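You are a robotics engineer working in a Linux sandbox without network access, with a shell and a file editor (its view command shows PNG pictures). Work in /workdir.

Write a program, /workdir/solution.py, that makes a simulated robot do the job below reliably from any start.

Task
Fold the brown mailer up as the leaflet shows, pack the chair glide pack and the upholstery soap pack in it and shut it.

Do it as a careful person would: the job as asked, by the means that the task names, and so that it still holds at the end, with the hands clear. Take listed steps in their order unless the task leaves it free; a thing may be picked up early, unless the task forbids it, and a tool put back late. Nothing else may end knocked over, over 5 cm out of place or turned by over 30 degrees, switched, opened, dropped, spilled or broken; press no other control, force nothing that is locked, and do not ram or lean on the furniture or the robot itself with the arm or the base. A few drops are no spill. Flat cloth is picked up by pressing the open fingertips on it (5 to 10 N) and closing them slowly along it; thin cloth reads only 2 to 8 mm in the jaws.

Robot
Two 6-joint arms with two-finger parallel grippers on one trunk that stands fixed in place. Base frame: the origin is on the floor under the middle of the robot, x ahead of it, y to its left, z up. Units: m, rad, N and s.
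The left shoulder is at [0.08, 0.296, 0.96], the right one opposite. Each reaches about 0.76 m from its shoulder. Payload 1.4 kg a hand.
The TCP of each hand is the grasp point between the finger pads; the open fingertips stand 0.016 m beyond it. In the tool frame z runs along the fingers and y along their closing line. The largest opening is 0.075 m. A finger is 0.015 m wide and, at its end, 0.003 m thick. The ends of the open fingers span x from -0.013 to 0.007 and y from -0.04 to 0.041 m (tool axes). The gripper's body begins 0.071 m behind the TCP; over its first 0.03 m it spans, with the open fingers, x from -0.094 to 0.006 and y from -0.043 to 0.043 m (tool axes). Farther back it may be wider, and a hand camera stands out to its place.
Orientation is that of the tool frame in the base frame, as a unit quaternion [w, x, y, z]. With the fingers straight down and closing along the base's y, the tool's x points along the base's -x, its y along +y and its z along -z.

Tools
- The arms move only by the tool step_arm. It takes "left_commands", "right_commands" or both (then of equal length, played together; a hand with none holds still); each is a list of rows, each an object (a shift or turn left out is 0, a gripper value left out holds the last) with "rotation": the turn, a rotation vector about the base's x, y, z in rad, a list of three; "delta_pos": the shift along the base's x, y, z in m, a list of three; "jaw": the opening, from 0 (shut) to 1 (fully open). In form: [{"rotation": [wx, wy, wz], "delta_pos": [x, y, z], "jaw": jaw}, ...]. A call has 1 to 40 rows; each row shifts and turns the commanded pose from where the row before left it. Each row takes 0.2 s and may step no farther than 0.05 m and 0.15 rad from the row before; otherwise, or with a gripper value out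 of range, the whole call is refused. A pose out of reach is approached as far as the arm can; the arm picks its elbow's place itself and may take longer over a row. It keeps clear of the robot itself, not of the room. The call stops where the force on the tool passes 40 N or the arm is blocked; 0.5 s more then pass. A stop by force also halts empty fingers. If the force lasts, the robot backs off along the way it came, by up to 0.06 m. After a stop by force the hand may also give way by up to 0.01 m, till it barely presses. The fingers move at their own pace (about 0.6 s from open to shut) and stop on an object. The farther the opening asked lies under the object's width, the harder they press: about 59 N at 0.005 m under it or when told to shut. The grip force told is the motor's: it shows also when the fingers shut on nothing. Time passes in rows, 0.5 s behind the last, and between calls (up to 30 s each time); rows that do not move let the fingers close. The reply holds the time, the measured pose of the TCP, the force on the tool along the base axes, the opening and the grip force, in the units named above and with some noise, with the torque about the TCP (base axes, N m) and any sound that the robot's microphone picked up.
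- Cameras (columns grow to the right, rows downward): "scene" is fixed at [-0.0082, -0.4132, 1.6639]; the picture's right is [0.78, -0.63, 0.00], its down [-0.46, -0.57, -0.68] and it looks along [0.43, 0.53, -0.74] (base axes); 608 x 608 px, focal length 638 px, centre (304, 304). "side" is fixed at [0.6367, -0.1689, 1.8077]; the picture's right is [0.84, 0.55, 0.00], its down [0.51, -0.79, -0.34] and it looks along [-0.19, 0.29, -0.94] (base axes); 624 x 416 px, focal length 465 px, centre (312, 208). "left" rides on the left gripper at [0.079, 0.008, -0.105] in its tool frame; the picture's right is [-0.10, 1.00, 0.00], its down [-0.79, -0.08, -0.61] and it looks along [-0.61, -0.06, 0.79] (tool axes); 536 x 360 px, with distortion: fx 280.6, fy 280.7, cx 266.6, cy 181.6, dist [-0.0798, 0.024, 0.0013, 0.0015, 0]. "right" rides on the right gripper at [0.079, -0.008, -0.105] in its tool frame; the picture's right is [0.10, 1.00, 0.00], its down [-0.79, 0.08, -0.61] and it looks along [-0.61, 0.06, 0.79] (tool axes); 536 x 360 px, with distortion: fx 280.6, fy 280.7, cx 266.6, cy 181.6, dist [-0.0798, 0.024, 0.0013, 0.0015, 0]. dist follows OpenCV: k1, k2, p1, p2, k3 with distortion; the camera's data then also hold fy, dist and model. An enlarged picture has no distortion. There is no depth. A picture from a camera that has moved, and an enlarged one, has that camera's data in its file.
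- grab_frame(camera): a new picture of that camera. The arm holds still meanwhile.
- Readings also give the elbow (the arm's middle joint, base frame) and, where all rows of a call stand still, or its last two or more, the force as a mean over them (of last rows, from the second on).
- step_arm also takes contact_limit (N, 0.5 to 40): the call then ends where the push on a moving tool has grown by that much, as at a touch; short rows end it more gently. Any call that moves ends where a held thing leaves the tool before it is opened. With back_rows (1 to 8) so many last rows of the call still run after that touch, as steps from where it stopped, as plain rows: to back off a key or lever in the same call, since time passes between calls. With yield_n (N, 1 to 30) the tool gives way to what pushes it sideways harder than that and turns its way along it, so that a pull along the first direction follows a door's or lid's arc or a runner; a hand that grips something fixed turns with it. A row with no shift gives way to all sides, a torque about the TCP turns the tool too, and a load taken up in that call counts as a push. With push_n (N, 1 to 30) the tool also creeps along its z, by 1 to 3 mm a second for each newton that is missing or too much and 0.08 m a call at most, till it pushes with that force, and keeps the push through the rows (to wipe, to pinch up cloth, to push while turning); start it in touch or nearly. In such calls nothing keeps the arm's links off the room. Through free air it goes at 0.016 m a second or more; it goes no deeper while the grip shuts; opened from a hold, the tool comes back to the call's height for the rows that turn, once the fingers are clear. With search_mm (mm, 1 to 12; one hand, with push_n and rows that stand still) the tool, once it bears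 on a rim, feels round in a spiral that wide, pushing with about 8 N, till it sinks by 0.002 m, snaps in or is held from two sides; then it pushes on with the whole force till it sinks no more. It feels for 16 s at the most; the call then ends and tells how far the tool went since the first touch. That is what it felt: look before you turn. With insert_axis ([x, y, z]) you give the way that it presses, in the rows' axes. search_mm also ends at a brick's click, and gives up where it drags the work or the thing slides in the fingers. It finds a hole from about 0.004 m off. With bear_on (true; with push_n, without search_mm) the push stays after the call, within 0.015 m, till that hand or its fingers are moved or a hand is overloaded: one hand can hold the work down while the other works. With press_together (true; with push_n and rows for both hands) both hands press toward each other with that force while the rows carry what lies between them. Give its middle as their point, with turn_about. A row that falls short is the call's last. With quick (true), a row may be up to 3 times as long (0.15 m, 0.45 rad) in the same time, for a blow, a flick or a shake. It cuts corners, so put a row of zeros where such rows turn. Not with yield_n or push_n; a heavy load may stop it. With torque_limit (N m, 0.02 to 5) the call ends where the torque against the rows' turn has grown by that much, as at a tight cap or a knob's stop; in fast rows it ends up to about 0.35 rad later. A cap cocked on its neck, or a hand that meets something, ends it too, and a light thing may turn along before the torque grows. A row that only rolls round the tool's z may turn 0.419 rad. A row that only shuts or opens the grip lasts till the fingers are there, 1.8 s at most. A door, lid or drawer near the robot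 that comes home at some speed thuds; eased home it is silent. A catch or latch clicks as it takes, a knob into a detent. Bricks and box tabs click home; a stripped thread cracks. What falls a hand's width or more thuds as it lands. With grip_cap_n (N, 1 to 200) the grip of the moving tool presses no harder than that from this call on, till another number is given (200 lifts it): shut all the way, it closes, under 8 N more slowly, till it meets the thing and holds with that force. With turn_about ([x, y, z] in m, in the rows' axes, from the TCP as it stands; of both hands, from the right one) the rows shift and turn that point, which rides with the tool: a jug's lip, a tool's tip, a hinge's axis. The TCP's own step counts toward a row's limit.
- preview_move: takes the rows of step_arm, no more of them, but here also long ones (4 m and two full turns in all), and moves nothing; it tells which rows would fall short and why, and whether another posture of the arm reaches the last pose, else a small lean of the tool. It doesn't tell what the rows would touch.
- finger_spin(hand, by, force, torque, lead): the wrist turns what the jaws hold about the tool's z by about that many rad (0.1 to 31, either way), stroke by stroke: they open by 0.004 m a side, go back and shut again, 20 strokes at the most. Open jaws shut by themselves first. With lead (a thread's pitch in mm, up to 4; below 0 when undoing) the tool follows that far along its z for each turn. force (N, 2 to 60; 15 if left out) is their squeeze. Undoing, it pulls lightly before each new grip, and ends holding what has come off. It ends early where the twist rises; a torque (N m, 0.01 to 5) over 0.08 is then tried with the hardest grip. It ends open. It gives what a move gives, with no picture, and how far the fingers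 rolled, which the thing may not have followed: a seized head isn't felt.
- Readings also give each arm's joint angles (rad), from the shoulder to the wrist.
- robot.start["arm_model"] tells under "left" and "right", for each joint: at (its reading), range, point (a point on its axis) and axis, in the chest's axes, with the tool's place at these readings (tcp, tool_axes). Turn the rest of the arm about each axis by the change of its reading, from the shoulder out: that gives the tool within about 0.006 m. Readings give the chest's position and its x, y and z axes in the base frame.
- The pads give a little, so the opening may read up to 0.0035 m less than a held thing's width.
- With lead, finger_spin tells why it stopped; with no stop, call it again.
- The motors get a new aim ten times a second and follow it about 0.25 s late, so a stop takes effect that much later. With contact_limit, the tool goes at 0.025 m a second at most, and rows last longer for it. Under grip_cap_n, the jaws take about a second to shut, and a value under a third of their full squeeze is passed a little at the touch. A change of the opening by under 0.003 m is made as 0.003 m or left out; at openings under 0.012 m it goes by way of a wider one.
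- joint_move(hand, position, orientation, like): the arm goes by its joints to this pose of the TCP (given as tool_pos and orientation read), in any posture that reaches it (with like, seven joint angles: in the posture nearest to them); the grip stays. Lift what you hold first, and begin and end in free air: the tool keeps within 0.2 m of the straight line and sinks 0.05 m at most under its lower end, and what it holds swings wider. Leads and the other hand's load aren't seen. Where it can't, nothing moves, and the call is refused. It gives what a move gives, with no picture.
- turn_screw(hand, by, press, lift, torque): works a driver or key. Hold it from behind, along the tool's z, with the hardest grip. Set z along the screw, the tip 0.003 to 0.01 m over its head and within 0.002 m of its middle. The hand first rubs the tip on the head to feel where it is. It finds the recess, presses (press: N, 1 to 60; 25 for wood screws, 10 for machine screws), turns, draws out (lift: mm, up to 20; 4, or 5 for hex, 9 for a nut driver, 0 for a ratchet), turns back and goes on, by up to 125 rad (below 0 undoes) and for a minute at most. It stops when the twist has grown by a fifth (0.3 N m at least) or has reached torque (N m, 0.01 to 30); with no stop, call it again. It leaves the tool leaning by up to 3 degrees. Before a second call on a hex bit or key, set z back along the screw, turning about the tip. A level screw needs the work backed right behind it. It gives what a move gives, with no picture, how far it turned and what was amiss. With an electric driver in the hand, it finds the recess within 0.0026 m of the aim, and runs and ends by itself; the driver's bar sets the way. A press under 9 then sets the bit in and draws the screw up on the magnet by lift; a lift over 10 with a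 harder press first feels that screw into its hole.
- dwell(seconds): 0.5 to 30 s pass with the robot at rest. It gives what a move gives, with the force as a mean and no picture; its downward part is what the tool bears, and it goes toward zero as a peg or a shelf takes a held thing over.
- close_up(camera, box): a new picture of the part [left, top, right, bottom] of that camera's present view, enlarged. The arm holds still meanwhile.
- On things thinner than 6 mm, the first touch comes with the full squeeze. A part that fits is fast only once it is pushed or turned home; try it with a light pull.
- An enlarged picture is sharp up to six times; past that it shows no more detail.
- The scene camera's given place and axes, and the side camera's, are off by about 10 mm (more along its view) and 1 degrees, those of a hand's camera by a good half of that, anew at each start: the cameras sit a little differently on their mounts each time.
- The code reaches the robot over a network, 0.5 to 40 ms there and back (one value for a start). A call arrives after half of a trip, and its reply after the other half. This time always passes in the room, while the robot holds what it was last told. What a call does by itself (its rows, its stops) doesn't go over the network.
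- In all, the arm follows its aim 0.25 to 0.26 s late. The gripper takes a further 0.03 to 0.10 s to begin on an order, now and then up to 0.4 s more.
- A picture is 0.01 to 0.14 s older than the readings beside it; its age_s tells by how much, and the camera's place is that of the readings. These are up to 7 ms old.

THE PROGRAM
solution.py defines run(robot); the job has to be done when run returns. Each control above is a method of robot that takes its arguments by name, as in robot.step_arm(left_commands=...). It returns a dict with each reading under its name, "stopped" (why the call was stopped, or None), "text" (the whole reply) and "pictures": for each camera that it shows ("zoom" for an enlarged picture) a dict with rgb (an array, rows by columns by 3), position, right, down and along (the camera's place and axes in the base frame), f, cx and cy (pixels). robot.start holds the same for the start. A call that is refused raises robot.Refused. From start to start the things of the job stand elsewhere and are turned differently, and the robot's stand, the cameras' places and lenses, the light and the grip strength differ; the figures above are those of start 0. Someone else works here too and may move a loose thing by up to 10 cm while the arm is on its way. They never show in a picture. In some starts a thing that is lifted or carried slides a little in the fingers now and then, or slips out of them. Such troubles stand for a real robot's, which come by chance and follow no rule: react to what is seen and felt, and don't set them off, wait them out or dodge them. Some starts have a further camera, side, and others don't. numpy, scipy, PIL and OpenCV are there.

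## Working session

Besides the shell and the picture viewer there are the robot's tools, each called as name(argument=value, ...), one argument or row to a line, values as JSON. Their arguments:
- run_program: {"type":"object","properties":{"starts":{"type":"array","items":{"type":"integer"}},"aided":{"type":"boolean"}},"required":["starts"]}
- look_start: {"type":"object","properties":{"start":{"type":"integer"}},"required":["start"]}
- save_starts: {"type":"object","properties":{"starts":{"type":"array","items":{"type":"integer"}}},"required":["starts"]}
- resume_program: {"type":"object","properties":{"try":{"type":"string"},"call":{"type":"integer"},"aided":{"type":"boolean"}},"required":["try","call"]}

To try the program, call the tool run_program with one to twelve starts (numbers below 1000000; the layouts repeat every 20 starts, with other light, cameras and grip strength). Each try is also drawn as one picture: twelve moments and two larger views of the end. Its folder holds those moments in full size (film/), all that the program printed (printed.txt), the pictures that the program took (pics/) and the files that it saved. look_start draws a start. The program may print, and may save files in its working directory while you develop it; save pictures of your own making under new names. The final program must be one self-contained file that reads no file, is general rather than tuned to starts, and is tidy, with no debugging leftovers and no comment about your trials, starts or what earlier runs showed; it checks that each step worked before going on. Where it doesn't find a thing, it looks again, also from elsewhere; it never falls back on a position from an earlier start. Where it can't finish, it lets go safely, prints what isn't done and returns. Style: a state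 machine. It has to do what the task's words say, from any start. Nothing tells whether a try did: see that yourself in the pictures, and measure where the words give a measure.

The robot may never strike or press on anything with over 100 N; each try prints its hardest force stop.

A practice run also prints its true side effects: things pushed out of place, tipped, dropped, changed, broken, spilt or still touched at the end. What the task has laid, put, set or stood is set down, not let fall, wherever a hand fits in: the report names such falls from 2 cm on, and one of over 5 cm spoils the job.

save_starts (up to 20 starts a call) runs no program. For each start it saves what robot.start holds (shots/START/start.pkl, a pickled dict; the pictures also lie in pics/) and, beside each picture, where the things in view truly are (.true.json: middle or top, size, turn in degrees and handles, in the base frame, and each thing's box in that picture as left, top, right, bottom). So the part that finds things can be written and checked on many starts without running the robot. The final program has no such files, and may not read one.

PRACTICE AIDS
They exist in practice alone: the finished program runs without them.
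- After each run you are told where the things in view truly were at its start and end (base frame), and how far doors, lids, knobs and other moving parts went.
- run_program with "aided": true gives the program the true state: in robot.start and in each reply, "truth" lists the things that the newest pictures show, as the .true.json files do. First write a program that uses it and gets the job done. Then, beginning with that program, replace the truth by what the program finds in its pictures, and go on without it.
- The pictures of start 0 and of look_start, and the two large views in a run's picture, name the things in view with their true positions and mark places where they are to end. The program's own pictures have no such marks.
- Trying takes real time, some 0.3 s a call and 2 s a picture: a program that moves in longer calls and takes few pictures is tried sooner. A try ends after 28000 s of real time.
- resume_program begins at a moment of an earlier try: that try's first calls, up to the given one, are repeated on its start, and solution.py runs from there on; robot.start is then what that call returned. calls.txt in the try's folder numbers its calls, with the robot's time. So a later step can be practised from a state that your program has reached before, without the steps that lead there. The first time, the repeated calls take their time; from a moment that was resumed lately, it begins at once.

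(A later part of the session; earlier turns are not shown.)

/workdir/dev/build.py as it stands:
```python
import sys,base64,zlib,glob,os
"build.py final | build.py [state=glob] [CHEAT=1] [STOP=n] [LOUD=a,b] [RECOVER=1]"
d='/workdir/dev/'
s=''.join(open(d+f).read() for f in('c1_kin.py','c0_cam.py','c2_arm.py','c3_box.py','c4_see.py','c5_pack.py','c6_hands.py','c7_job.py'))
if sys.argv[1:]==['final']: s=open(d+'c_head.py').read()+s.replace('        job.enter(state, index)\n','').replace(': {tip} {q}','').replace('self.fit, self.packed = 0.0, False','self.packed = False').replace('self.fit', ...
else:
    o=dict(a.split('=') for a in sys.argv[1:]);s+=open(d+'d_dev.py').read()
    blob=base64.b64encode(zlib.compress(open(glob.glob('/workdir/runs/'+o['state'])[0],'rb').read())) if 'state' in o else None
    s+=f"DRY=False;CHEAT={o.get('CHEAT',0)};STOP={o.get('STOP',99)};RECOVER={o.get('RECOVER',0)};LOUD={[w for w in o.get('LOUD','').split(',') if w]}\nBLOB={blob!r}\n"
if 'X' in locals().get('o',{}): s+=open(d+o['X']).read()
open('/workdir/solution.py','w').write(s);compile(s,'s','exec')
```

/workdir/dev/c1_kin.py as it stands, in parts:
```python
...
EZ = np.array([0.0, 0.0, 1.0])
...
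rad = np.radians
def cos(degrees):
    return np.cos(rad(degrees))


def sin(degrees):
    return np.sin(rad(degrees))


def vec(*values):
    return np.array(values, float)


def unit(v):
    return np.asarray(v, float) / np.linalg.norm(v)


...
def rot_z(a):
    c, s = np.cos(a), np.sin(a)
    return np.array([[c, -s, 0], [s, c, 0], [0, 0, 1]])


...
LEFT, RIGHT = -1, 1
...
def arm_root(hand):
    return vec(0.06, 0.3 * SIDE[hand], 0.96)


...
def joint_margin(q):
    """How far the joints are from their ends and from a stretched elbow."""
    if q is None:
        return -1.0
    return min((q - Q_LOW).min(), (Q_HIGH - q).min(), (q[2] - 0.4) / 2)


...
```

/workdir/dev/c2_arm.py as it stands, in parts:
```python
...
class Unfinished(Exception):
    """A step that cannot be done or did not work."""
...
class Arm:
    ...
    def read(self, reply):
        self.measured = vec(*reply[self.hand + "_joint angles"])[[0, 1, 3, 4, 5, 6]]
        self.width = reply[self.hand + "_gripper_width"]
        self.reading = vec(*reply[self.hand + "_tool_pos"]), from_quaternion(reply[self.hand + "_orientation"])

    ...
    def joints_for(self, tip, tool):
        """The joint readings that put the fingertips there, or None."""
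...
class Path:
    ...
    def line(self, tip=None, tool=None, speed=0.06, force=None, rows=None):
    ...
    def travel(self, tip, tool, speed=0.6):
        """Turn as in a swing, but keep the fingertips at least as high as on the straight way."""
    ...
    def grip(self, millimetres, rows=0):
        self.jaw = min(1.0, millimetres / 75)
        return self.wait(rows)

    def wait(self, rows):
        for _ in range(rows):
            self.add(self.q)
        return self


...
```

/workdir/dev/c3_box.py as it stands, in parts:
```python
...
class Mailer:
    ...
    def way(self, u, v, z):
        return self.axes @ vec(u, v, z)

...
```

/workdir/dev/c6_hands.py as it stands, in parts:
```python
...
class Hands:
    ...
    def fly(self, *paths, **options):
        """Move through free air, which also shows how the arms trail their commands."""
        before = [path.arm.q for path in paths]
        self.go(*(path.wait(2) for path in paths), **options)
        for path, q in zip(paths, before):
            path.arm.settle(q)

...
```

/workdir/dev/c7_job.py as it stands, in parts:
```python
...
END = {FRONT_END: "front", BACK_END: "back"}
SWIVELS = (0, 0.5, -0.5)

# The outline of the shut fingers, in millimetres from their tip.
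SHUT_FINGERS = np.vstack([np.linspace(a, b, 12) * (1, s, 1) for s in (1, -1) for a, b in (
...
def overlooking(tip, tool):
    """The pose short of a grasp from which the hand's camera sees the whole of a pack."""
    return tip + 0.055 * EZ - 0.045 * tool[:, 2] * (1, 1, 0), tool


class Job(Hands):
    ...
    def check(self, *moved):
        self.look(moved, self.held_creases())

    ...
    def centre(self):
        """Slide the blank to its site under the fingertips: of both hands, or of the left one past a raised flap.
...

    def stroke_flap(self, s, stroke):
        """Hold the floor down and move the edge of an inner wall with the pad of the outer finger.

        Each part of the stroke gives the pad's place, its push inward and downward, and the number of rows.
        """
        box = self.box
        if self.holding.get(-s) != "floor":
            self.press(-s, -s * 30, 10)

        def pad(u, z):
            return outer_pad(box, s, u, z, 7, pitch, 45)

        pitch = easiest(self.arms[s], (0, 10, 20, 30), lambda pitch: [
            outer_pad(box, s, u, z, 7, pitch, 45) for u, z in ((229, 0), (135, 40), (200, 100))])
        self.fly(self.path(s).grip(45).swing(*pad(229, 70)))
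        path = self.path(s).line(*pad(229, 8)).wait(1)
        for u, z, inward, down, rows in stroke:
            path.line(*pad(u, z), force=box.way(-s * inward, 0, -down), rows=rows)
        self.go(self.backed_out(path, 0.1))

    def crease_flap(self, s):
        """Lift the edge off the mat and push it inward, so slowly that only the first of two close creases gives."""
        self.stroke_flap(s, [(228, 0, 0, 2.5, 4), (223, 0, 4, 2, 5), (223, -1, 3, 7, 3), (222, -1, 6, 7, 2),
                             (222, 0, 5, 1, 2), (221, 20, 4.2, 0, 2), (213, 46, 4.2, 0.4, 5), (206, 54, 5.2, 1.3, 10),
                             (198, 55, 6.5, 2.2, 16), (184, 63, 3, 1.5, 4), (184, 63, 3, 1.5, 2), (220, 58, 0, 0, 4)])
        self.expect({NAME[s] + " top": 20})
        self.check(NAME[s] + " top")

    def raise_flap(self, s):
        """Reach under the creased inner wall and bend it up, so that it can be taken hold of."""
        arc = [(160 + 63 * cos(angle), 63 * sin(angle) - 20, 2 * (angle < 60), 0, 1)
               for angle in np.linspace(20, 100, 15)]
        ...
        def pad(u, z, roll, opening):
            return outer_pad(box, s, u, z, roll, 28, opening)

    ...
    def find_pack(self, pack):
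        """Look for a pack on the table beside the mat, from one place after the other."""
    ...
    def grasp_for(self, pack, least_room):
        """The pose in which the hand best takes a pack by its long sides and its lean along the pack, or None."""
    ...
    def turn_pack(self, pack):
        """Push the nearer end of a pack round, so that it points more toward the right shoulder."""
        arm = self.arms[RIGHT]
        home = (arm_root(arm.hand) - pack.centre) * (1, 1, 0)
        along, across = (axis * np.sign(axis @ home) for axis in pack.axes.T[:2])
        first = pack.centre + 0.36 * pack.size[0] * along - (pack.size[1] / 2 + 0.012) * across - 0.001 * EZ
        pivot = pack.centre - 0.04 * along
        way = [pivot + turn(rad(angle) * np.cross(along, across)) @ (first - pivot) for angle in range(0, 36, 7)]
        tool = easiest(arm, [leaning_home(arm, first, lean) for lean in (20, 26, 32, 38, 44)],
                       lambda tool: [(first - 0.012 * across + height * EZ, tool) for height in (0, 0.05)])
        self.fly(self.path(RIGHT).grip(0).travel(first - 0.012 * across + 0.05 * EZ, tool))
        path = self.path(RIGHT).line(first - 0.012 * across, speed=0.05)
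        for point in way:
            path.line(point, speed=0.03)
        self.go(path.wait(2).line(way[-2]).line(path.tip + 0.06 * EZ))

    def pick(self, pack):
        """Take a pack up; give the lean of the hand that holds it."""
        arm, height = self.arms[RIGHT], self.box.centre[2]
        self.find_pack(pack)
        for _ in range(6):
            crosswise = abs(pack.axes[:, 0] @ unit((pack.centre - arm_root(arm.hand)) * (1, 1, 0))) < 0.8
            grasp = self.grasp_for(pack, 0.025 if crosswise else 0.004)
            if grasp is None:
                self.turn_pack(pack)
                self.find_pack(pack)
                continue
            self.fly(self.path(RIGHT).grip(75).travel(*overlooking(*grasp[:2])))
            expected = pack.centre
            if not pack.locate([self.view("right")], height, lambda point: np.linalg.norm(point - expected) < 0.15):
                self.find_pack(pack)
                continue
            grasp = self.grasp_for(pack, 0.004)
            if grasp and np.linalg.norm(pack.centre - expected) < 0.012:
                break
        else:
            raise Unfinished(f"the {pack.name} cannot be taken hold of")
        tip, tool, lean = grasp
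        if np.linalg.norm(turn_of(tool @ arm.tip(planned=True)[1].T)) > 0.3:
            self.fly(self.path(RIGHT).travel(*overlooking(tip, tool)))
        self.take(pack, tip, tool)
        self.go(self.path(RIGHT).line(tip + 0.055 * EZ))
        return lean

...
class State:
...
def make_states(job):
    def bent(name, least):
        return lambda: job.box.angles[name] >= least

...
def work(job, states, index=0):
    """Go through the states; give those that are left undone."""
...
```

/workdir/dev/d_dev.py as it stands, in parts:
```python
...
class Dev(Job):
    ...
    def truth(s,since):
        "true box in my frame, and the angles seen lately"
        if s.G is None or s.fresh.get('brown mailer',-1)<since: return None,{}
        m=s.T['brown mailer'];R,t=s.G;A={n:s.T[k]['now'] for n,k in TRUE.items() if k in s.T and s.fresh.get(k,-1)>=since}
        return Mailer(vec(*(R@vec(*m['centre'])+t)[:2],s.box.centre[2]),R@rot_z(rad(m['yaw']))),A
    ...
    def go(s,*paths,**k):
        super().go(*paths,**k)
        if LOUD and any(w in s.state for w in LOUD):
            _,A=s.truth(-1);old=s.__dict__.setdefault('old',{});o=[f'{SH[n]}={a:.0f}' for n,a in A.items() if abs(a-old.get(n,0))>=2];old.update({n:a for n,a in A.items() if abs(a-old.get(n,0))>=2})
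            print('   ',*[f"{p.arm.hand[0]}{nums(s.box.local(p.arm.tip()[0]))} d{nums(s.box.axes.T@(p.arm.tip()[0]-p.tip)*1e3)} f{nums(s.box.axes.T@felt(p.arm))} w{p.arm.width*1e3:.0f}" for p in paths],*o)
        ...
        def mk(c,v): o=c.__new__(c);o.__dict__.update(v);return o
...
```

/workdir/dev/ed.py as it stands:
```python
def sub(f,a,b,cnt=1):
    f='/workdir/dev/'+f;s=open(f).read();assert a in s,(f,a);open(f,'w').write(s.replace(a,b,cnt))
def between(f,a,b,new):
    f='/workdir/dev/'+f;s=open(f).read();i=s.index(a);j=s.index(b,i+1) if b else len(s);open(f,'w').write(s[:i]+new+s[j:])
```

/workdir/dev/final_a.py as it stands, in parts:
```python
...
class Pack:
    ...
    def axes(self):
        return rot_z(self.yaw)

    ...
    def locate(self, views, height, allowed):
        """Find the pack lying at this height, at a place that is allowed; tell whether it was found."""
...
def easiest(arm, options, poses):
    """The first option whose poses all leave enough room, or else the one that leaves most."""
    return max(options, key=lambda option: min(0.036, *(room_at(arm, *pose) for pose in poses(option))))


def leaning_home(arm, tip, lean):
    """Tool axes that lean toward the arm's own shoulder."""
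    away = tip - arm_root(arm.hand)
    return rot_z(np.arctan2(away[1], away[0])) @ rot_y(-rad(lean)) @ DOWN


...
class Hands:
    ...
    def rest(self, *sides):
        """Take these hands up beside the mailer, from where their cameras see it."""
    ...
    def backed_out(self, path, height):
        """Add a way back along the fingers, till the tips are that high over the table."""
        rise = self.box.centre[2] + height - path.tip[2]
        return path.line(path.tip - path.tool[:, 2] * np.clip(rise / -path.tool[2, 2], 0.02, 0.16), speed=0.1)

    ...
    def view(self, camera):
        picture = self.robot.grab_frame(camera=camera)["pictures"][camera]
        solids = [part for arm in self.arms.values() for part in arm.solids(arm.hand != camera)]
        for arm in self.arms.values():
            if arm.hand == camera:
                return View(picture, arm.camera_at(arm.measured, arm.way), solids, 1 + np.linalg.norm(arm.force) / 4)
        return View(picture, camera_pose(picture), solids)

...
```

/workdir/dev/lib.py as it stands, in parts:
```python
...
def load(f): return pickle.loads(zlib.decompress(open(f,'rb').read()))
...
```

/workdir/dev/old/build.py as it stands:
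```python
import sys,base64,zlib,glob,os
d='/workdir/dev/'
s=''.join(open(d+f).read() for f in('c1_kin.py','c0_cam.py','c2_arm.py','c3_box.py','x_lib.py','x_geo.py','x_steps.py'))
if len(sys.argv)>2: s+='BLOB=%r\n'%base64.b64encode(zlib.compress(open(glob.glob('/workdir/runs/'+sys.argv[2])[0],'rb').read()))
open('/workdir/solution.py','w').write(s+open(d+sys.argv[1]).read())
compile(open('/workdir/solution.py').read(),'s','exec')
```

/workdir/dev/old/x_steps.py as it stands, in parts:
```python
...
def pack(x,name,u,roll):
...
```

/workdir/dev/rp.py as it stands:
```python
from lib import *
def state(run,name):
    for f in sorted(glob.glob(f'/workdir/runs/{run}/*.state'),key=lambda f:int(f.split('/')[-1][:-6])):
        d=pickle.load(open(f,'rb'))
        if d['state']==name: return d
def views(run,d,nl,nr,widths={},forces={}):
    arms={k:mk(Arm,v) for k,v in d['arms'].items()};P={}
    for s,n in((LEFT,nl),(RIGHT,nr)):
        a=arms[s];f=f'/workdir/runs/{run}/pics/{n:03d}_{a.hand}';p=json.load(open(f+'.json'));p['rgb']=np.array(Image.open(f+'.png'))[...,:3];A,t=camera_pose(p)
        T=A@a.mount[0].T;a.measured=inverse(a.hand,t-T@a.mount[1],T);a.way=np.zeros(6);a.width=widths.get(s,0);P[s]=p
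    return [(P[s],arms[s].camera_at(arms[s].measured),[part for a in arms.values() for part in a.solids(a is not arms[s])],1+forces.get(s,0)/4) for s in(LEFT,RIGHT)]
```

```bash
cd /workdir/dev; python3 - <<'E'
from ed import sub
f='c7_job.py'
sub(f,'''    def stroke_flap(self, s, stroke):
        """Hold the floor down and move the edge of an inner wall with the pad of the outer finger.

        Each part of the stroke gives''','''    def stroke_flap(self, s, *strokes):
        """Hold the floor down and move the edge of an inner wall with the pad of the outer finger.

        Each part of a stroke gives''')
sub(f,'''        path = self.path(s).line(*pad(229, 8)).wait(1)
        for u, z, inward, down, rows in stroke:
            path.line(*pad(u, z), force=box.way(-s * inward, 0, -down), rows=rows)
        self.go(self.backed_out(path, 0.1))
''','''        for stroke in strokes:
            path = self.path(s).line(*pad(229, 8)).wait(1)
            for u, z, inward, down, rows in stroke:
                path.line(*pad(u, z), force=box.way(-s * inward, 0, -down), rows=rows)
            self.go(path)
        self.go(self.backed_out(self.path(s), 0.1))
''')
sub(f,'''        """Lift the edge off the mat and push it inward, so slowly that only the first of two close creases gives."""
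        self.stroke_flap(s, [(228, 0, 0, 2.5, 4), (223, 0, 4, 2, 5), (223, -1, 3, 7, 3), (222, -1, 6, 7, 2),
                             (222, 0, 5, 1, 2), (221, 20, 4.2, 0, 2), (213, 46, 4.2, 0.4, 5), (206, 54, 5.2, 1.3, 10),
                             (198, 55, 6.5, 2.2, 16), (184, 63, 3, 1.5, 4), (184, 63, 3, 1.5, 2), (220, 58, 0, 0, 4)])
''','''        """Lift the edge off the mat and push it inward, so slowly that only the first of two close creases gives.

        A first short lift leaves the edge a little above the mat, where the pad gets a better hold on it.
        """
        lift = [(228, 0, 0, 2.5, 4), (223, 0, 4, 2, 5), (223, -1, 3, 7, 3), (222, -1, 6, 7, 2), (222, 0, 5, 1, 2),
                (221, 20, 4.2, 0, 2)]
        self.stroke_flap(s, [*lift, (220, 24, 4.2, 0, 4), (223, 8, 1, 0, 4), (231, 8, 0, 0, 2)],
                         [*lift, (213, 43, 4.2, 0.4, 5), (206, 51, 5.2, 1.3, 10), (198, 52, 6.5, 2.2, 16),
                          (184, 60, 3, 1.5, 4), (184, 60, 3, 1.5, 2), (220, 55, 0, 0, 4)])
''')
E
python3 build.py state='122_start111/96.state' STOP=8 LOUD=crease,raise
```

```text
(no output)
```

resume_program(
  try="122_start111",
  call=96,
  aided=true,
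)

```text
start 111: the program ran to its end; ended at 331 s after 20 calls; force stops 0; side effects: none; picture: runs/129_start111/film.png
truly, at the start (base frame, m): brown mailer middle [0.389, 0.153, 0.741], turned -112.0 degrees; chair glide pack middle [0.614, -0.171, 0.749], turned -14.0 degrees; brown mailer inside top [0.392, 0.152, 0.743], turned -112.0 degrees; upholstery soap pack middle [0.597, -0.261, 0.749], turned -176.0 degrees; brown mailer front wall middle [0.307, 0.186, 0.741], turned to 0.0 degrees (shut 90.0, open 0.0); brown mailer right front ear middle [0.265, 0.079, 0.741], turned to -0.0 degrees (shut 90.0, open 0.0); brown mailer right outer wall middle [0.342, 0.037, 0.741], turned to -0.0 degrees (shut 90.0, open 0.0); brown mailer right wall top middle [0.329, 0.005, 0.741], turned to 0.0 degrees (shut 90.0, open 0.0); brown mailer left front ear middle [0.351, 0.292, 0.741], turned to -0.0 degrees (shut 90.0, open 0.0); brown mailer back wall middle [0.47, 0.121, 0.741], turned to -0.0 degrees (shut 90.0, open 0.0); brown mailer right inner wall middle [0.317, -0.027, 0.741], turned to 0.0 degrees (shut 90.0, open 0.0); brown mailer right back ear middle [0.426, 0.015, 0.741], turned to 0.0 degrees (shut 90.0, open 0.0); brown mailer left outer wall middle [0.435, 0.27, 0.741], turned to -0.0 degrees (shut 90.0, open 0.0); brown mailer left wall top middle [0.448, 0.302, 0.741], turned to 0.0 degrees (shut 90.0, open 0.0); brown mailer left back ear middle [0.512, 0.228, 0.741], turned to 0.0 degrees (shut 90.0, open 0.0); brown mailer left inner wall middle [0.46, 0.334, 0.741], turned to 0.0 degrees (shut 90.0, open 0.0)
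truly, at the end (base frame, m): brown mailer middle [0.403, 0.14, 0.741], turned -93.0 degrees; chair glide pack middle [0.614, -0.171, 0.749], turned -14.0 degrees; brown mailer inside top [0.407, 0.14, 0.743], turned -93.0 degrees; upholstery soap pack middle [0.597, -0.261, 0.749], turned -176.0 degrees; brown mailer left inner wall middle [0.414, 0.318, 0.773], turned to 1.4 degrees (shut 90.0, open 0.0); brown mailer right inner wall middle [0.392, -0.041, 0.77], turned to 1.1 degrees (shut 90.0, open 0.0); brown mailer right wall top middle [0.393, -0.018, 0.744], turned to 48.0 degrees (shut 90.0, open 0.0); brown mailer left wall top middle [0.412, 0.298, 0.745], turned to 53.4 degrees (shut 90.0, open 0.0); brown mailer right outer wall middle [0.395, 0.015, 0.742], turned to 0.0 degrees (shut 90.0, open 0.0); brown mailer left outer wall middle [0.41, 0.265, 0.742], turned to 0.8 degrees (shut 90.0, open 0.0); brown mailer right front ear middle [0.309, 0.03, 0.742], turned to 0.0 degrees (shut 90.0, open 0.0); brown mailer left front ear middle [0.323, 0.26, 0.742], turned to 0.0 degrees (shut 90.0, open 0.0); white tray middle [0.385, -0.185, 0.752], turned -90.0 degrees; brown mailer right back ear middle [0.482, 0.02, 0.742], turned to 0.0 degrees (shut 90.0, open 0.0); brown mailer left back ear middle [0.496, 0.25, 0.742], turned to 0.1 degrees (shut 90.0, open 0.0); teal lint roller middle [0.5, 0.505, 0.832], turned -90.0 degrees
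truly, parts that move: brown mailer front wall turns from 90 (shut) to 0 (open) degrees: 0 at the start, 0 to 0.1 on the way, 0.1 at the end; brown mailer right front ear turns from 90 (shut) to 0 (open) degrees: -0 at the start, -0 to -0 on the way, 0 at the end; brown mailer right outer wall turns from 90 (shut) to 0 (open) degrees: -0 at the start, -0 to -0 on the way, 0 at the end; brown mailer right wall top turns from 90 (shut) to 0 (open) degrees: 0 at the start, 0 to 48 on the way, 48 at the end; brown mailer left front ear turns from 90 (shut) to 0 (open) degrees: -0 at the start, -0 to -0 on the way, 0 at the end; brown mailer back wall turns from 90 (shut) to 0 (open) degrees: -0 at the start, -0 to -0 on the way, 0 at the end; brown mailer right inner wall turns from 90 (shut) to 0 (open) degrees: 0 at the start, 0 to 1.1 on the way, 1.1 at the end; brown mailer right back ear turns from 90 (shut) to 0 (open) degrees: 0 at the start, 0 to 0 on the way, 0 at the end
[6] crease the left flap call 96 t0
    r(63,11,99) d(-1,1,2) f(-0,0,0) w0 rt=48
    r(32,10,1) d(2,0,-2) f(-0,0,-10) w0
    l(-208,-1,73) d(-1,-1,0) f(0,0,0) w45
    l(-208,-2,10) d(1,-2,-1) f(0,0,0) w45
    l(-194,0,59) d(3,0,1) f(-0,-0,-0) w45 lt=23
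    l(-202,2,98) d(1,2,-2) f(0,-0,1) w45
    l(-193,-20,134) d(2,-0,-1) f(-0,0,0) w0
  look32 267/316 moved(-1,2)y0.3 lt=24 | err(-1,-1)y-0.2 ri:1 lt:23
[7] raise the left flap call 107 t310
    l(-207,-1,72) d(0,-1,-0) f(-0,0,1) w45
    l(-184,-1,38) d(0,-1,-1) f(0,0,0) w45 lt=53
    l(-191,1,97) d(1,1,-3) f(0,-0,1) w45
    r(66,8,106) d(-2,0,1) f(-0,0,0) w0
    r(194,-20,134) d(-1,0,-1) f(0,0,1) w0
    l(-194,-21,135) d(1,-1,0) f(0,-0,-1) w0
  look33 493/539 moved(2,-1)y-0.2 rt=48 lt=53 | err(1,-2)y-0.4 lt:53
HALT
end L:-0 T:0 rw:0 lw:0
calls 116 t331 real 50
```

```bash
cd /workdir/dev; cat > t11.py <<'E'
from rp import *
d=state('122_start109','pack the chair glide pack');arm=mk(Arm,d['arms'][RIGHT]);root=arm_root('right');print(root)
for z in(.748,.759,.79):
  o=[]
  for lean in(32,40,47,50,53,56,60,65):
    best=0
    for r in np.arange(.5,.8,.002):
        tip=vec(root[0]+r*np.cos(.17),root[1]+r*np.sin(.17),z);q=arm.joints_for(tip,leaning_home(arm,tip,lean))
        if joint_margin(q)>.015: best=r;qq=q
    o.append(f'{lean}:{best:.3f}({qq[2]:.2f})')
  print(z,*o)
import glob
for k in range(20):
    f=glob.glob(f'/workdir/shots/{k}/**/*scene.true.json',recursive=True)
    if f:
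        T=json.load(open(f[0]));T=T if isinstance(T,list) else T.get('things',T)
        print(k,[(round(float(np.hypot(t['centre'][0]-root[0],t['centre'][1]-root[1])),3),t['centre'][:2]) for t in T if 'pack' in t['name']])
E
python3 t11.py; cat ../runs/121_start109/printed.txt | cut -c1-200; sed -n 1,151p c1_kin.py | grep -n "Q_LOW\|Q_HIGH\|def \|WRIST" 
```

```text
[ 0.06 -0.3   0.96]
0.748 32:0.634(0.46) 40:0.666(0.49) 47:0.694(0.44) 50:0.704(0.45) 53:0.714(0.44) 56:0.722(0.48) 60:0.734(0.44) 65:0.744(0.49)
0.759 32:0.634(0.44) 40:0.666(0.48) 47:0.694(0.44) 50:0.704(0.46) 53:0.714(0.46) 56:0.724(0.43) 60:0.734(0.47) 65:0.746(0.47)
0.79 32:0.630(0.46) 40:0.664(0.47) 47:0.692(0.47) 50:0.704(0.44) 53:0.714(0.45) 56:0.724(0.45) 60:0.736(0.45) 65:0.748(0.48)
0 [(0.516, [0.566, -0.201]), (0.56, [0.547, -0.024])]
1 [(0.568, [0.586, -0.086]), (0.599, [0.65, -0.194])]
2 [(0.462, [0.518, -0.243]), (0.5, [0.508, -0.078])]
3 [(0.42, [0.479, -0.332]), (0.518, [0.568, -0.197])]
4 [(0.464, [0.519, -0.232]), (0.486, [0.48, -0.055])]
5 [(0.438, [0.492, -0.226]), (0.672, [0.689, -0.064])]
6 [(0.512, [0.517, -0.069]), (0.458, [0.504, -0.188])]
7 [(0.582, [0.639, -0.245]), (0.6, [0.63, -0.114])]
8 [(0.499, [0.54, -0.163]), (0.424, [0.444, -0.12])]
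9 [(0.645, [0.703, -0.254]), (0.652, [0.686, -0.116])]
10 [(0.57, [0.608, -0.143]), (0.602, [0.599, -0.032])]
11 [(0.569, [0.614, -0.17]), (0.538, [0.597, -0.261])]
12 [(0.449, [0.506, -0.251]), (0.504, [0.527, -0.11])]
13 [(0.459, [0.518, -0.265]), (0.516, [0.525, -0.076])]
14 [(0.543, [0.588, -0.175]), (0.433, [0.453, -0.119])]
15 [(0.572, [0.593, -0.093]), (0.535, [0.514, -0.017])]
16 [(0.453, [0.513, -0.279]), (0.446, [0.475, -0.137])]
17 [(0.567, [0.559, -0.031]), (0.491, [0.54, -0.196])]
18 [(0.596, [0.639, -0.157]), (0.475, [0.511, -0.151])]
19 [(0.462, [0.486, -0.12]), (0.567, [0.612, -0.172])]
pack the chair glide pack: a place is out of the right hand's reach
pack the chair glide pack: a place is out of the right hand's reach
pack the chair glide pack: a place is out of the right hand's reach
pack the chair glide pack: a place is out of the right hand's reach
pack the chair glide pack: a place is out of the right hand's reach
Not done: pack the chair glide pack; pack the upholstery soap pack; fold the left wing; fold the tuck flap; fold the right wing; shut the lid; press the lid home
19:def cos(degrees):
23:def sin(degrees):
27:def vec(*values):
31:def unit(v):
35:def turn(rotvec):
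39:def turn_of(matrix):
43:def rot_x(a):
48:def rot_y(a):
53:def rot_z(a):
58:def tool_axes(fingers, camera):
65:def parts(count):
69:def sweep(first, last, count):
73:def from_quaternion(q):
77:def wrap(angle):
86:Q_LOW = vec(-2.583, -1.536, 0.035, -1.536, 0.035, -2.059)
87:Q_HIGH = vec(3.019, 2.059, 3.054, 1.536, 3.107, 2.059)
89:WRIST_TO_TCP = vec(0.044, 0, 0.1663)
90:UPPER_ARM, FOREARM, WRIST_DROP = 0.264, vec(0.245, 0, 0.06), 0.074
93:def arm_root(hand):
97:def chain(hand, q):
106:    wrist = p4 - WRIST_DROP * r4[:, 2]
111:    return points, axes, wrist + tool @ WRIST_TO_TCP, tool
114:def inverse(hand, p, tool):
117:    w = p - tool @ WRIST_TO_TCP - arm_root(hand)
121:    r = np.hypot(w[0], w[1]) - 0.02 + WRIST_DROP * np.sin(pitch)
122:    z = w[2] + WRIST_DROP * np.cos(pitch)
134:def joint_margin(q):
138:    return min((q - Q_LOW).min(), (Q_HIGH - q).min(), (q[2] - 0.4) / 2)
141:def gravity_torques(hand, q):
```

View /workdir/runs/121_start109/film.png

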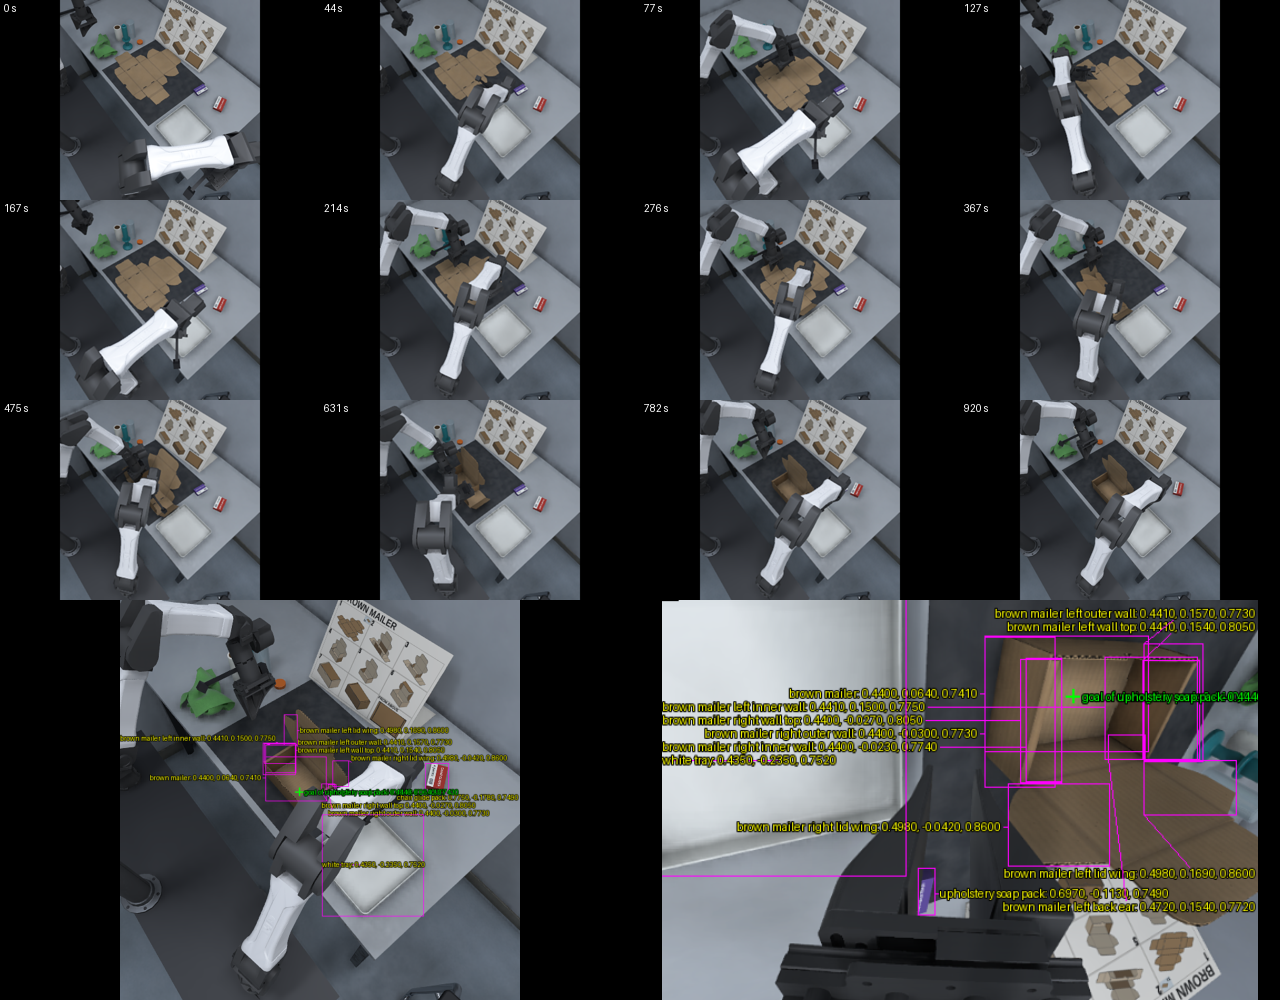

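```bash
cd /workdir/dev; sed -n 215,275p ../runs/121_start109/calls.txt | tr '\n' ';'; echo; ls ../runs/121_start109/pics | grep png | tail -32 | tr '\n' ' '; grep -n "pack" ../runs/122_start109/printed.txt; cat t7.py
```

```text
215 733.9 s step_arm;216 735.6 s step_arm;217 737.6 s step_arm;218 741.1 s step_arm;219 741.1 s grab_frame;220 741.2 s grab_frame;221 746.4 s step_arm;222 747.5 s step_arm;223 750.0 s step_arm;224 755.0 s step_arm;225 757.1 s step_arm;226 757.1 s grab_frame;227 757.2 s grab_frame;228 760.3 s step_arm;229 760.3 s grab_frame;230 763.4 s step_arm;231 763.4 s grab_frame;232 765.0 s step_arm;233 766.6 s step_arm;234 767.7 s step_arm;235 770.5 s step_arm;236 774.8 s step_arm;237 774.9 s grab_frame;238 774.9 s grab_frame;239 781.6 s step_arm;240 781.6 s grab_frame;241 781.6 s grab_frame;242 788.7 s step_arm;243 788.7 s grab_frame;244 792.3 s step_arm;245 798.1 s step_arm;246 801.2 s step_arm;247 801.2 s grab_frame;248 802.8 s step_arm;249 804.4 s step_arm;250 805.5 s step_arm;251 806.8 s step_arm;252 810.8 s step_arm;253 810.8 s grab_frame;254 810.9 s grab_frame;255 818.1 s step_arm;256 818.1 s grab_frame;257 818.2 s grab_frame;258 826.1 s step_arm;259 826.1 s grab_frame;260 829.7 s step_arm;261 835.5 s step_arm;262 838.7 s step_arm;263 838.7 s grab_frame;264 840.2 s step_arm;265 841.7 s step_arm;266 842.8 s step_arm;267 844.1 s step_arm;268 848.1 s step_arm;269 848.1 s grab_frame;270 848.2 s grab_frame;271 855.2 s step_arm;272 855.2 s grab_frame;273 855.3 s grab_frame;274 862.3 s step_arm;275 862.3 s grab_frame;
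260_left.png 261_right.png 267_left.png 268_right.png 270_right.png 272_right.png 278_left.png 279_right.png 282_left.png 283_right.png 285_right.png 289_right.png 295_left.png 296_right.png 298_left.png 299_right.png 302_right.png 306_right.png 312_left.png 313_right.png 315_left.png 316_right.png 318_right.png 325_left.png 326_right.png 328_left.png 329_right.png 331_right.png 337_left.png 338_right.png 340_left.png 341_right.png 48:[19] pack the chair glide pack call 245 t801
50:  pack [ 0.7   -0.269] -169 fit0.67 36 err(-3,23,0) y-10
51:  pack [ 0.695 -0.245] 24 fit0.95 39 err(3,1,0) y2
52:  pack [ 0.695 -0.245] 24 fit0.95 39 err(3,1,0) y2
53:  pack [ 0.697 -0.243] 23 fit0.94 39 err(5,2,0) y1
56:[20] pack the upholstery soap pack call 272 t861
57:  pack [ 0.669 -0.086] -1 fit0.85 None err(-6,23,0) y5
58:  pack [ 0.676 -0.079] -16 fit0.67 39 err(-8,29,0) y-11
59:  pack [ 0.678 -0.11 ] 173 fit0.89 42 err(-4,1,0) y-2
60:  pack [ 0.678 -0.11 ] 173 fit0.89 42 err(-4,1,0) y-2
61:  pack [ 0.68  -0.111] 173 fit0.94 42 err(-6,1,0) y-1
from lib import *
def white(rgb,p):
    logs=np.log(blurred(rgb,1.2)+4);cast=logs-logs[...,2:];r=np.percentile(cast[...,0],p);return np.median(cast[np.abs(cast[...,0]-r)<.08],axis=0)[0],cast
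for run in('121_start102','121_start111','121_start104','121_start109','121_start107'):
  for h in('left','right'):
    F=sorted(glob.glob(f'/workdir/runs/{run}/pics/*_{h}.png'));W=np.array([[white(np.array(Image.open(f))[::2,::2,:3],p)[0] for p in(25,15,10)] for f in F])
    print(run,h,'first',W[0],*[f'| p{p}: '+str(np.percentile(W[:,k],[0,10,50,90,100])) for k,p in enumerate((25,15,10))])
```

```bash
cd /workdir/dev; python3 - <<'E'
from ed import sub
f='c7_job.py'
sub(f,'''    def pick(self, pack):
''','''    def sight_pack(self, pack, tip, tool):
        """Look at a pack from a pose near it; tell whether it is still about there."""
        self.fly(self.path(RIGHT).grip(75).travel(tip, tool))
        expected = pack.centre
        return pack.locate([self.view("right")], self.box.centre[2],
                           lambda point: np.linalg.norm(point - expected) < 0.15)

    def draw_pack(self, pack):
        """Draw a pack that lies too far away toward the right shoulder, with the shut fingers on its nearest corner."""
        arm = self.arms[RIGHT]
        home = (arm_root(arm.hand) - pack.centre) * (1, 1, 0)
        near = pack.centre + home - 0.56 * unit(home) + 0.1 * EZ
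        if not self.sight_pack(pack, near, leaning_home(arm, near, 28)):
            return
        first = pack.centre + pack.axes @ (np.sign(home @ pack.axes) * (pack.size / 2 - 0.015)) + pack.size[2] / 2 * EZ
        tool = easiest(arm, [leaning_home(arm, first, lean) @ rot_z(rad(spin))
                             for lean in (24, 30, 36, 42, 48) for spin in (90, -90)],
                       lambda tool: [(first + height * EZ, tool) for height in (0, 0.04)])
        way = unit(home) * (np.linalg.norm(home) - COMFORTABLE_REACH)
        self.fly(self.path(RIGHT).grip(0).travel(first + 0.04 * EZ + 0.02 * unit(home), tool))
        path = self.path(RIGHT).line(first + 0.012 * EZ).line(first, speed=0.02).line(force=-4 * EZ, rows=3).wait(1)
        path.line(force=2 * unit(home) - 4 * EZ, rows=1).line(first + way, speed=0.03).wait(2)
        self.go(path.line(force=np.zeros(3), rows=2).line(path.tip + 0.06 * EZ))

    def pick(self, pack):
''')
sub(f,'''        arm, height = self.arms[RIGHT], self.box.centre[2]
        self.find_pack(pack)
        for _ in range(6):
            crosswise = abs(pack.axes[:, 0] @ unit((pack.centre - arm_root(arm.hand)) * (1, 1, 0))) < 0.8
            grasp = self.grasp_for(pack, 0.025 if crosswise else 0.004)
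            if grasp is None:
                self.turn_pack(pack)
                self.find_pack(pack)
                continue
            self.fly(self.path(RIGHT).grip(75).travel(*overlooking(*grasp[:2])))
            expected = pack.centre
            if not pack.locate([self.view("right")], height, lambda point: np.linalg.norm(point - expected) < 0.15):
                self.find_pack(pack)
                continue
            grasp = self.grasp_for(pack, 0.004)
            if grasp and np.linalg.norm(pack.centre - expected) < 0.012:
                break
''','''        arm = self.arms[RIGHT]
        self.find_pack(pack)
        for _ in range(8):
            expected, away = pack.centre, (pack.centre - arm_root(arm.hand)) * (1, 1, 0)
            crosswise = abs(pack.axes[:, 0] @ unit(away)) < 0.8
            grasp = self.grasp_for(pack, 0.025 if crosswise else 0.004)
            if grasp and self.sight_pack(pack, *overlooking(*grasp[:2])):
                grasp = self.grasp_for(pack, 0.004)
                if grasp and np.linalg.norm(pack.centre - expected) < 0.012:
                    break
                continue
            if grasp is None and np.linalg.norm(away) > COMFORTABLE_REACH + 0.05:
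                self.draw_pack(pack)
            elif grasp is None:
                self.turn_pack(pack)
            self.find_pack(pack)
''')
sub(f,'''SWIVELS = (0, 0.5, -0.5)
''','''SWIVELS = (0, 0.5, -0.5)
COMFORTABLE_REACH = 0.6
''')
E
cat > x10.py <<'E'

def experiment(job):
    r=job.robot.start
    for t in r.get('truth',[]): job.T[t['name']]=t;job.fresh[t['name']]=999
    for s,a in job.arms.items():
        a.read(r);a.q=a.measured.copy();a.told=a.reading;a.jaw=min(1,a.width/.075)
        for dz in(.03,-.005,0): a.astray=True;job.fly(job.path(s).line(job.path(s).tip+dz*EZ))
    job.rest(RIGHT);job.robot.grab_frame(camera='right');job.box=job.truth(-1)[0].bent(job.box.angles);job.check()
    try: print(work(job,make_states(job),19))
    except Halt: print('HALT')
E
python3 build.py state='122_start109/245.state' X=x10.py STOP=21 LOUD=pack
```

```text
(no output)
```

resume_program(
  try="121_start109",
  call=231,
  aided=true,
)

```text
start 109: the program ran to its end; ended at 905 s after 66 calls; force stops 0; side effects: none; picture: runs/130_start109/film.png
truly, at the start (base frame, m): brown mailer middle [0.471, 0.198, 0.742], turned -90.0 degrees; chair glide pack middle [0.703, -0.254, 0.749], turned -159.0 degrees; brown mailer inside top [0.475, 0.198, 0.743], turned -90.0 degrees; upholstery soap pack middle [0.686, -0.116, 0.749], turned -6.0 degrees; green cloth middle [0.403, 0.527, 0.763], its own corners [[0.314, 0.554, 0.742], [0.399, 0.488, 0.741], [0.333, 0.481, 0.747], [0.495, 0.652, 0.745]], 22% lying open; sticky roll middle [0.55, 0.555, 0.79], turned -90.0 degrees; teal lint roller middle [0.55, 0.455, 0.832], turned -90.0 degrees; brown mailer left inner wall middle [0.472, 0.392, 0.741], turned to 0.0 degrees (shut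 90.0, open 0.0); brown mailer left front ear middle [0.385, 0.313, 0.742], turned to -0.0 degrees (shut 90.0, open 0.0); brown mailer left wall top middle [0.471, 0.357, 0.742], turned to 0.0 degrees (shut 90.0, open 0.0); brown mailer left outer wall middle [0.471, 0.323, 0.742], turned to -0.0 degrees (shut 90.0, open 0.0); clear cover middle [0.635, 0.525, 0.8], turned -90.0 degrees; white tray middle [0.435, -0.235, 0.752], turned -90.0 degrees; brown mailer left back ear middle [0.558, 0.312, 0.742], turned to 0.0 degrees (shut 90.0, open 0.0); click-on cap middle [0.64, 0.435, 0.746], turned -90.0 degrees; brown mailer front wall middle [0.383, 0.198, 0.742], turned to 0.0 degrees (shut 90.0, open 0.0)
truly, at the end (base frame, m): brown mailer middle [0.438, 0.063, 0.741], turned -92.0 degrees; chair glide pack middle [0.439, 0.104, 0.752], turned 178.0 degrees; brown mailer inside top [0.442, 0.063, 0.743], turned -92.0 degrees; upholstery soap pack middle [0.443, 0.04, 0.752], turned 0.0 degrees; brown mailer right lid wing middle [0.493, -0.044, 0.86], turned to 0.5 degrees (shut 90.0, open 0.0); brown mailer left lid wing middle [0.499, 0.167, 0.86], turned to 0.0 degrees (shut 90.0, open 0.0); brown mailer right wall top middle [0.436, -0.027, 0.805], turned to 82.9 degrees (shut 90.0, open 0.0); brown mailer left wall top middle [0.441, 0.153, 0.805], turned to 81.6 degrees (shut 90.0, open 0.0); brown mailer right outer wall middle [0.436, -0.03, 0.773], turned to 89.6 degrees (shut 90.0, open 0.0); brown mailer right inner wall middle [0.436, -0.023, 0.774], turned to 96.4 degrees (shut 90.0, open 0.0); brown mailer right front ear middle [0.405, -0.026, 0.771], turned to 89.5 degrees (shut 90.0, open 0.0); brown mailer right back ear middle [0.467,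 -0.028, 0.772], turned to 89.5 degrees (shut 90.0, open 0.0); white tray middle [0.435, -0.235, 0.752], turned -90.0 degrees; brown mailer left outer wall middle [0.441, 0.157, 0.773], turned to 89.6 degrees (shut 90.0, open 0.0); brown mailer left front ear middle [0.41, 0.154, 0.771], turned to 89.5 degrees (shut 90.0, open 0.0); brown mailer left inner wall middle [0.441, 0.15, 0.775], turned to 97.7 degrees (shut 90.0, open 0.0)
truly, parts that move: brown mailer left inner wall turns from 90 (shut) to 0 (open) degrees: 0 at the start, -1.2 to 103.1 on the way, 97.7 at the end; brown mailer left front ear turns from 90 (shut) to 0 (open) degrees: -0 at the start, -0 to 165.8 on the way, 89.5 at the end; brown mailer left wall top turns from 90 (shut) to 0 (open) degrees: 0 at the start, 0 to 157 on the way, 81.6 at the end; brown mailer left outer wall turns from 90 (shut) to 0 (open) degrees: -0 at the start, -0.2 to 89.7 on the way, 89.6 at the end; brown mailer left back ear turns from 90 (shut) to 0 (open) degrees: 0 at the start, -7.9 to 153.7 on the way, 89.5 at the end; brown mailer front wall turns from 90 (shut) to 0 (open) degrees: 0 at the start, 0 to 90.6 on the way, 90.6 at the end; brown mailer right inner wall turns from 90 (shut) to 0 (open) degrees: 0 at the start, 0 to 109.6 on the way, 96.4 at the end; brown mailer back wall turns from 90 (shut) to 0 (open) degrees: 0 at the start, -0.7 to 140 on the way, 89.6 at the end
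,-12) f(1,-2,2) w75
    r(197,-11,161) d(2,9,26) f(-5,2,-4) w0 rt=83
    r(195,-22,134) d(-0,-2,-1) f(-0,0,-0) w0
  look49 518/582 moved(-2,1)y-0.2  | err(-2,1)y-0.2 
[19] pack the chair glide pack call 257 t780
    l(-184,-21,181) d(13,1,22) f(-0,-0,-7) w0
    l(-193,-9,217) d(12,12,39) f(2,0,-13) w32
    l(-182,-15,176) d(13,5,41) f(3,1,-15) w0
  look52 515/572 moved(1,1)y-0.1  | err(-1,2)y-0.3 
    r(277,33,191) d(-3,1,1) f(-0,-0,-0) w75
  pack [ 0.75  -0.169] 22 fit0.56 None err(1,1,0) y-0
    r(264,181,112) d(-2,1,3) f(-0,0,0) w75
    r(241,277,59) d(-2,2,-0) f(0,-1,1) w0
    r(254,199,81) d(-4,4,2) f(1,-2,1) w0
    r(281,33,190) d(1,1,0) f(-0,-0,-1) w75
  pack [ 0.646 -0.186] 22 fit0.61 32 err(-4,2,0) y-0
    r(263,199,61) d(-1,3,-1) f(0,-1,1) w75
  pack [ 0.654 -0.183] 24 fit0.96 32 err(4,1,0) y1
    r(254,228,8) d(1,2,1) f(0,-0,1) w75
    r(254,228,8) d(1,2,1) f(0,-0,1) w49
    r(254,227,60) d(1,1,-2) f(0,-1,0) w49
    r(-37,1,92) d(-0,1,0) f(-0,-0,0) w49
    r(-37,2,21) d(0,-3,-3) f(-0,-0,1) w49
    r(-39,6,15) d(-2,-1,2) f(-0,0,-1) w49
    r(-38,7,15) d(-1,-0,2) f(-1,0,-1) w60
    r(-38,-3,109) d(-1,3,4) f(-0,0,-1) w75
  inside True fit0.96 (-41,1,12) y87  true(-39,-2,12) y89
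    r(195,-21,136) d(0,-1,1) f(-1,1,-1) w75
    r(193,-18,137) d(-2,2,2) f(0,0,0) w0
  look60 578/625 moved(0,-0)y0.0  | err(-1,2)y-0.2 
[20] pack the upholstery soap pack call 286 t847
    r(278,32,191) d(-2,0,1) f(-0,-0,-0) w75
  pack [ 0.694 -0.071] 79 fit0.88 None err(41,-11,0) y85
    r(179,159,109) d(-1,2,-0) f(0,-0,1) w75
    r(190,206,59) d(-1,0,1) f(-0,-0,0) w0
    r(205,156,80) d(-4,1,2) f(0,0,-0) w0
    r(278,32,191) d(-1,0,1) f(-0,0,-0) w74
  pack [ 0.609 -0.106] 1 fit0.51 32 err(2,21,0) y6
    r(176,160,62) d(-0,1,0) f(-0,-0,0) w74
  pack [ 0.61  -0.129] 174 fit0.87 32 err(-2,2,0) y-1
  pack [ 0.61  -0.129] 174 fit0.87 32 err(-2,2,0) y-1
    r(195,157,61) d(-1,-1,-1) f(-0,0,-0) w74
  pack [ 0.61  -0.129] 174 fit0.88 32 err(-2,2,0) y-0
    r(196,183,7) d(-3,0,0) f(-0,-0,0) w74
    r(198,184,6) d(-1,1,-1) f(-0,-1,1) w44
    r(198,181,58) d(-1,-2,-4) f(0,-0,1) w44
    r(26,-1,87) d(-1,-1,-0) f(-1,0,-0) w44
    r(29,2,17) d(2,-3,-2) f(-0,-0,-0) w44
    r(25,7,9) d(-1,-0,1) f(-0,0,-0) w44
    r(25,7,9) d(-1,-0,1) f(-0,0,-0) w54
    r(26,-3,108) d(-1,3,3) f(-0,0,-1) w75
  inside True fit0.98 (25,1,12) y91  true(25,1,12) y90
    r(194,-19,135) d(-1,1,-0) f(-0,-0,0) w75
    r(194,-18,137) d(-1,2,2) f(-0,0,-0) w0
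  look69 557/600 moved(-0,-2)y-1.3  | err(-2,1)y0.5 
HALT
```

```bash
cd /workdir/dev; python3 - <<'E'
from ed import sub
s=open('c7_job.py').read()
a=s.index('    def sight_pack(');b=s.index('    def draw_pack(')
s=s[:a]+s[b:]
a=s.index('        near = pack.centre + home');b=s.index('        first = pack.centre + pack.axes @')
s=s[:a]+s[b:]
a=s.index('    def pick(');b=s.index('        else:\n            raise Unfinished(f"the {pack.name} cannot be taken')
s=s[:a]+'''    def sight_pack(self, pack, grasp):
        """Look at a pack from nearby, if it can be grasped from just short of that; tell whether it was as expected."""
        arm, expected = self.arms[RIGHT], pack.centre
        away = (expected - arm_root(arm.hand)) * (1, 1, 0)
        near = expected - max(0.08, np.linalg.norm(away) - 0.56) * unit(away) + 0.11 * EZ
        pose = overlooking(*grasp[:2]) if grasp else (near, leaning_home(arm, near, 28))
        self.fly(self.path(RIGHT).grip(75).travel(*pose))
        if not pack.locate([self.view("right")], self.box.centre[2],
                           lambda point: np.linalg.norm(point - expected) < 0.15):
            self.find_pack(pack)
            return False
        return np.linalg.norm(pack.centre - expected) < 0.012

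    def pick(self, pack):
        """Take a pack up, after bringing it within reach if need be; give the lean of the hand that holds it."""
        arm = self.arms[RIGHT]
        self.find_pack(pack)
        for _ in range(12):
            away = (pack.centre - arm_root(arm.hand)) * (1, 1, 0)
            least_room = 0.025 if abs(pack.axes[:, 0] @ unit(away)) < 0.8 else 0.004
            planned = self.grasp_for(pack, least_room)
            if not self.sight_pack(pack, planned):
                continue
            grasp = self.grasp_for(pack, 0.004 if planned else least_room)
            if planned and grasp:
                break
            if not grasp:
                far = np.linalg.norm(away) > COMFORTABLE_REACH + 0.05
                (self.draw_pack if far else self.turn_pack)(pack)
                self.find_pack(pack)
'''+s[b:]
open('c7_job.py','w').write(s)
E
sed -n '/def draw_pack/,/def take/p' c7_job.py; python3 build.py RECOVER=1
```

```text
    def draw_pack(self, pack):
        """Draw a pack that lies too far away toward the right shoulder, with the shut fingers on its nearest corner."""
        arm = self.arms[RIGHT]
        home = (arm_root(arm.hand) - pack.centre) * (1, 1, 0)
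        first = pack.centre + pack.axes @ (np.sign(home @ pack.axes) * (pack.size / 2 - 0.015)) + pack.size[2] / 2 * EZ
        tool = easiest(arm, [leaning_home(arm, first, lean) @ rot_z(rad(spin))
                             for lean in (24, 30, 36, 42, 48) for spin in (90, -90)],
                       lambda tool: [(first + height * EZ, tool) for height in (0, 0.04)])
        way = unit(home) * (np.linalg.norm(home) - COMFORTABLE_REACH)
        self.fly(self.path(RIGHT).grip(0).travel(first + 0.04 * EZ + 0.02 * unit(home), tool))
        path = self.path(RIGHT).line(first + 0.012 * EZ).line(first, speed=0.02).line(force=-4 * EZ, rows=3).wait(1)
        path.line(force=2 * unit(home) - 4 * EZ, rows=1).line(first + way, speed=0.03).wait(2)
        self.go(path.line(force=np.zeros(3), rows=2).line(path.tip + 0.06 * EZ))

    def sight_pack(self, pack, grasp):
        """Look at a pack from nearby, if it can be grasped from just short of that; tell whether it was as expected."""
        arm, expected = self.arms[RIGHT], pack.centre
        away = (expected - arm_root(arm.hand)) * (1, 1, 0)
        near = expected - max(0.08, np.linalg.norm(away) - 0.56) * unit(away) + 0.11 * EZ
        pose = overlooking(*grasp[:2]) if grasp else (near, leaning_home(arm, near, 28))
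        self.fly(self.path(RIGHT).grip(75).travel(*pose))
        if not pack.locate([self.view("right")], self.box.centre[2],
                           lambda point: np.linalg.norm(point - expected) < 0.15):
            self.find_pack(pack)
            return False
        return np.linalg.norm(pack.centre - expected) < 0.012

    def pick(self, pack):
        """Take a pack up, after bringing it within reach if need be; give the lean of the hand that holds it."""
        arm = self.arms[RIGHT]
        self.find_pack(pack)
        for _ in range(12):
            away = (pack.centre - arm_root(arm.hand)) * (1, 1, 0)
            least_room = 0.025 if abs(pack.axes[:, 0] @ unit(away)) < 0.8 else 0.004
            planned = self.grasp_for(pack, least_room)
            if not self.sight_pack(pack, planned):
                continue
            grasp = self.grasp_for(pack, 0.004 if planned else least_room)
            if planned and grasp:
                break
            if not grasp:
                far = np.linalg.norm(away) > COMFORTABLE_REACH + 0.05
                (self.draw_pack if far else self.turn_pack)(pack)
                self.find_pack(pack)
        else:
            raise Unfinished(f"the {pack.name} cannot be taken hold of")
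        tip, tool, lean = grasp
        if np.linalg.norm(turn_of(tool @ arm.tip(planned=True)[1].T)) > 0.3:
            self.fly(self.path(RIGHT).travel(*overlooking(tip, tool)))
        self.take(pack, tip, tool)
        self.go(self.path(RIGHT).line(tip + 0.055 * EZ))
        return lean

    def take(self, pack, tip, tool):
```

```bash
cd /workdir/dev; cat > xq.py <<'E'

_run=run
def run(robot):
    import contextlib
    with open('log.txt','w') as f,contextlib.redirect_stdout(f): _run(robot)
    L=open('log.txt').read().split('\n');names=[l.split(' call')[0] for l in L if l.startswith('[')]
    print('repeats',[n for k,n in enumerate(names) if n in names[:k]]);print(*[l[:130] for l in L if l[:1] not in ' [' or l.startswith('  stop')][-9:],sep='\n')
E
python3 build.py RECOVER=1 X=xq.py
```

```text
(no output)
```

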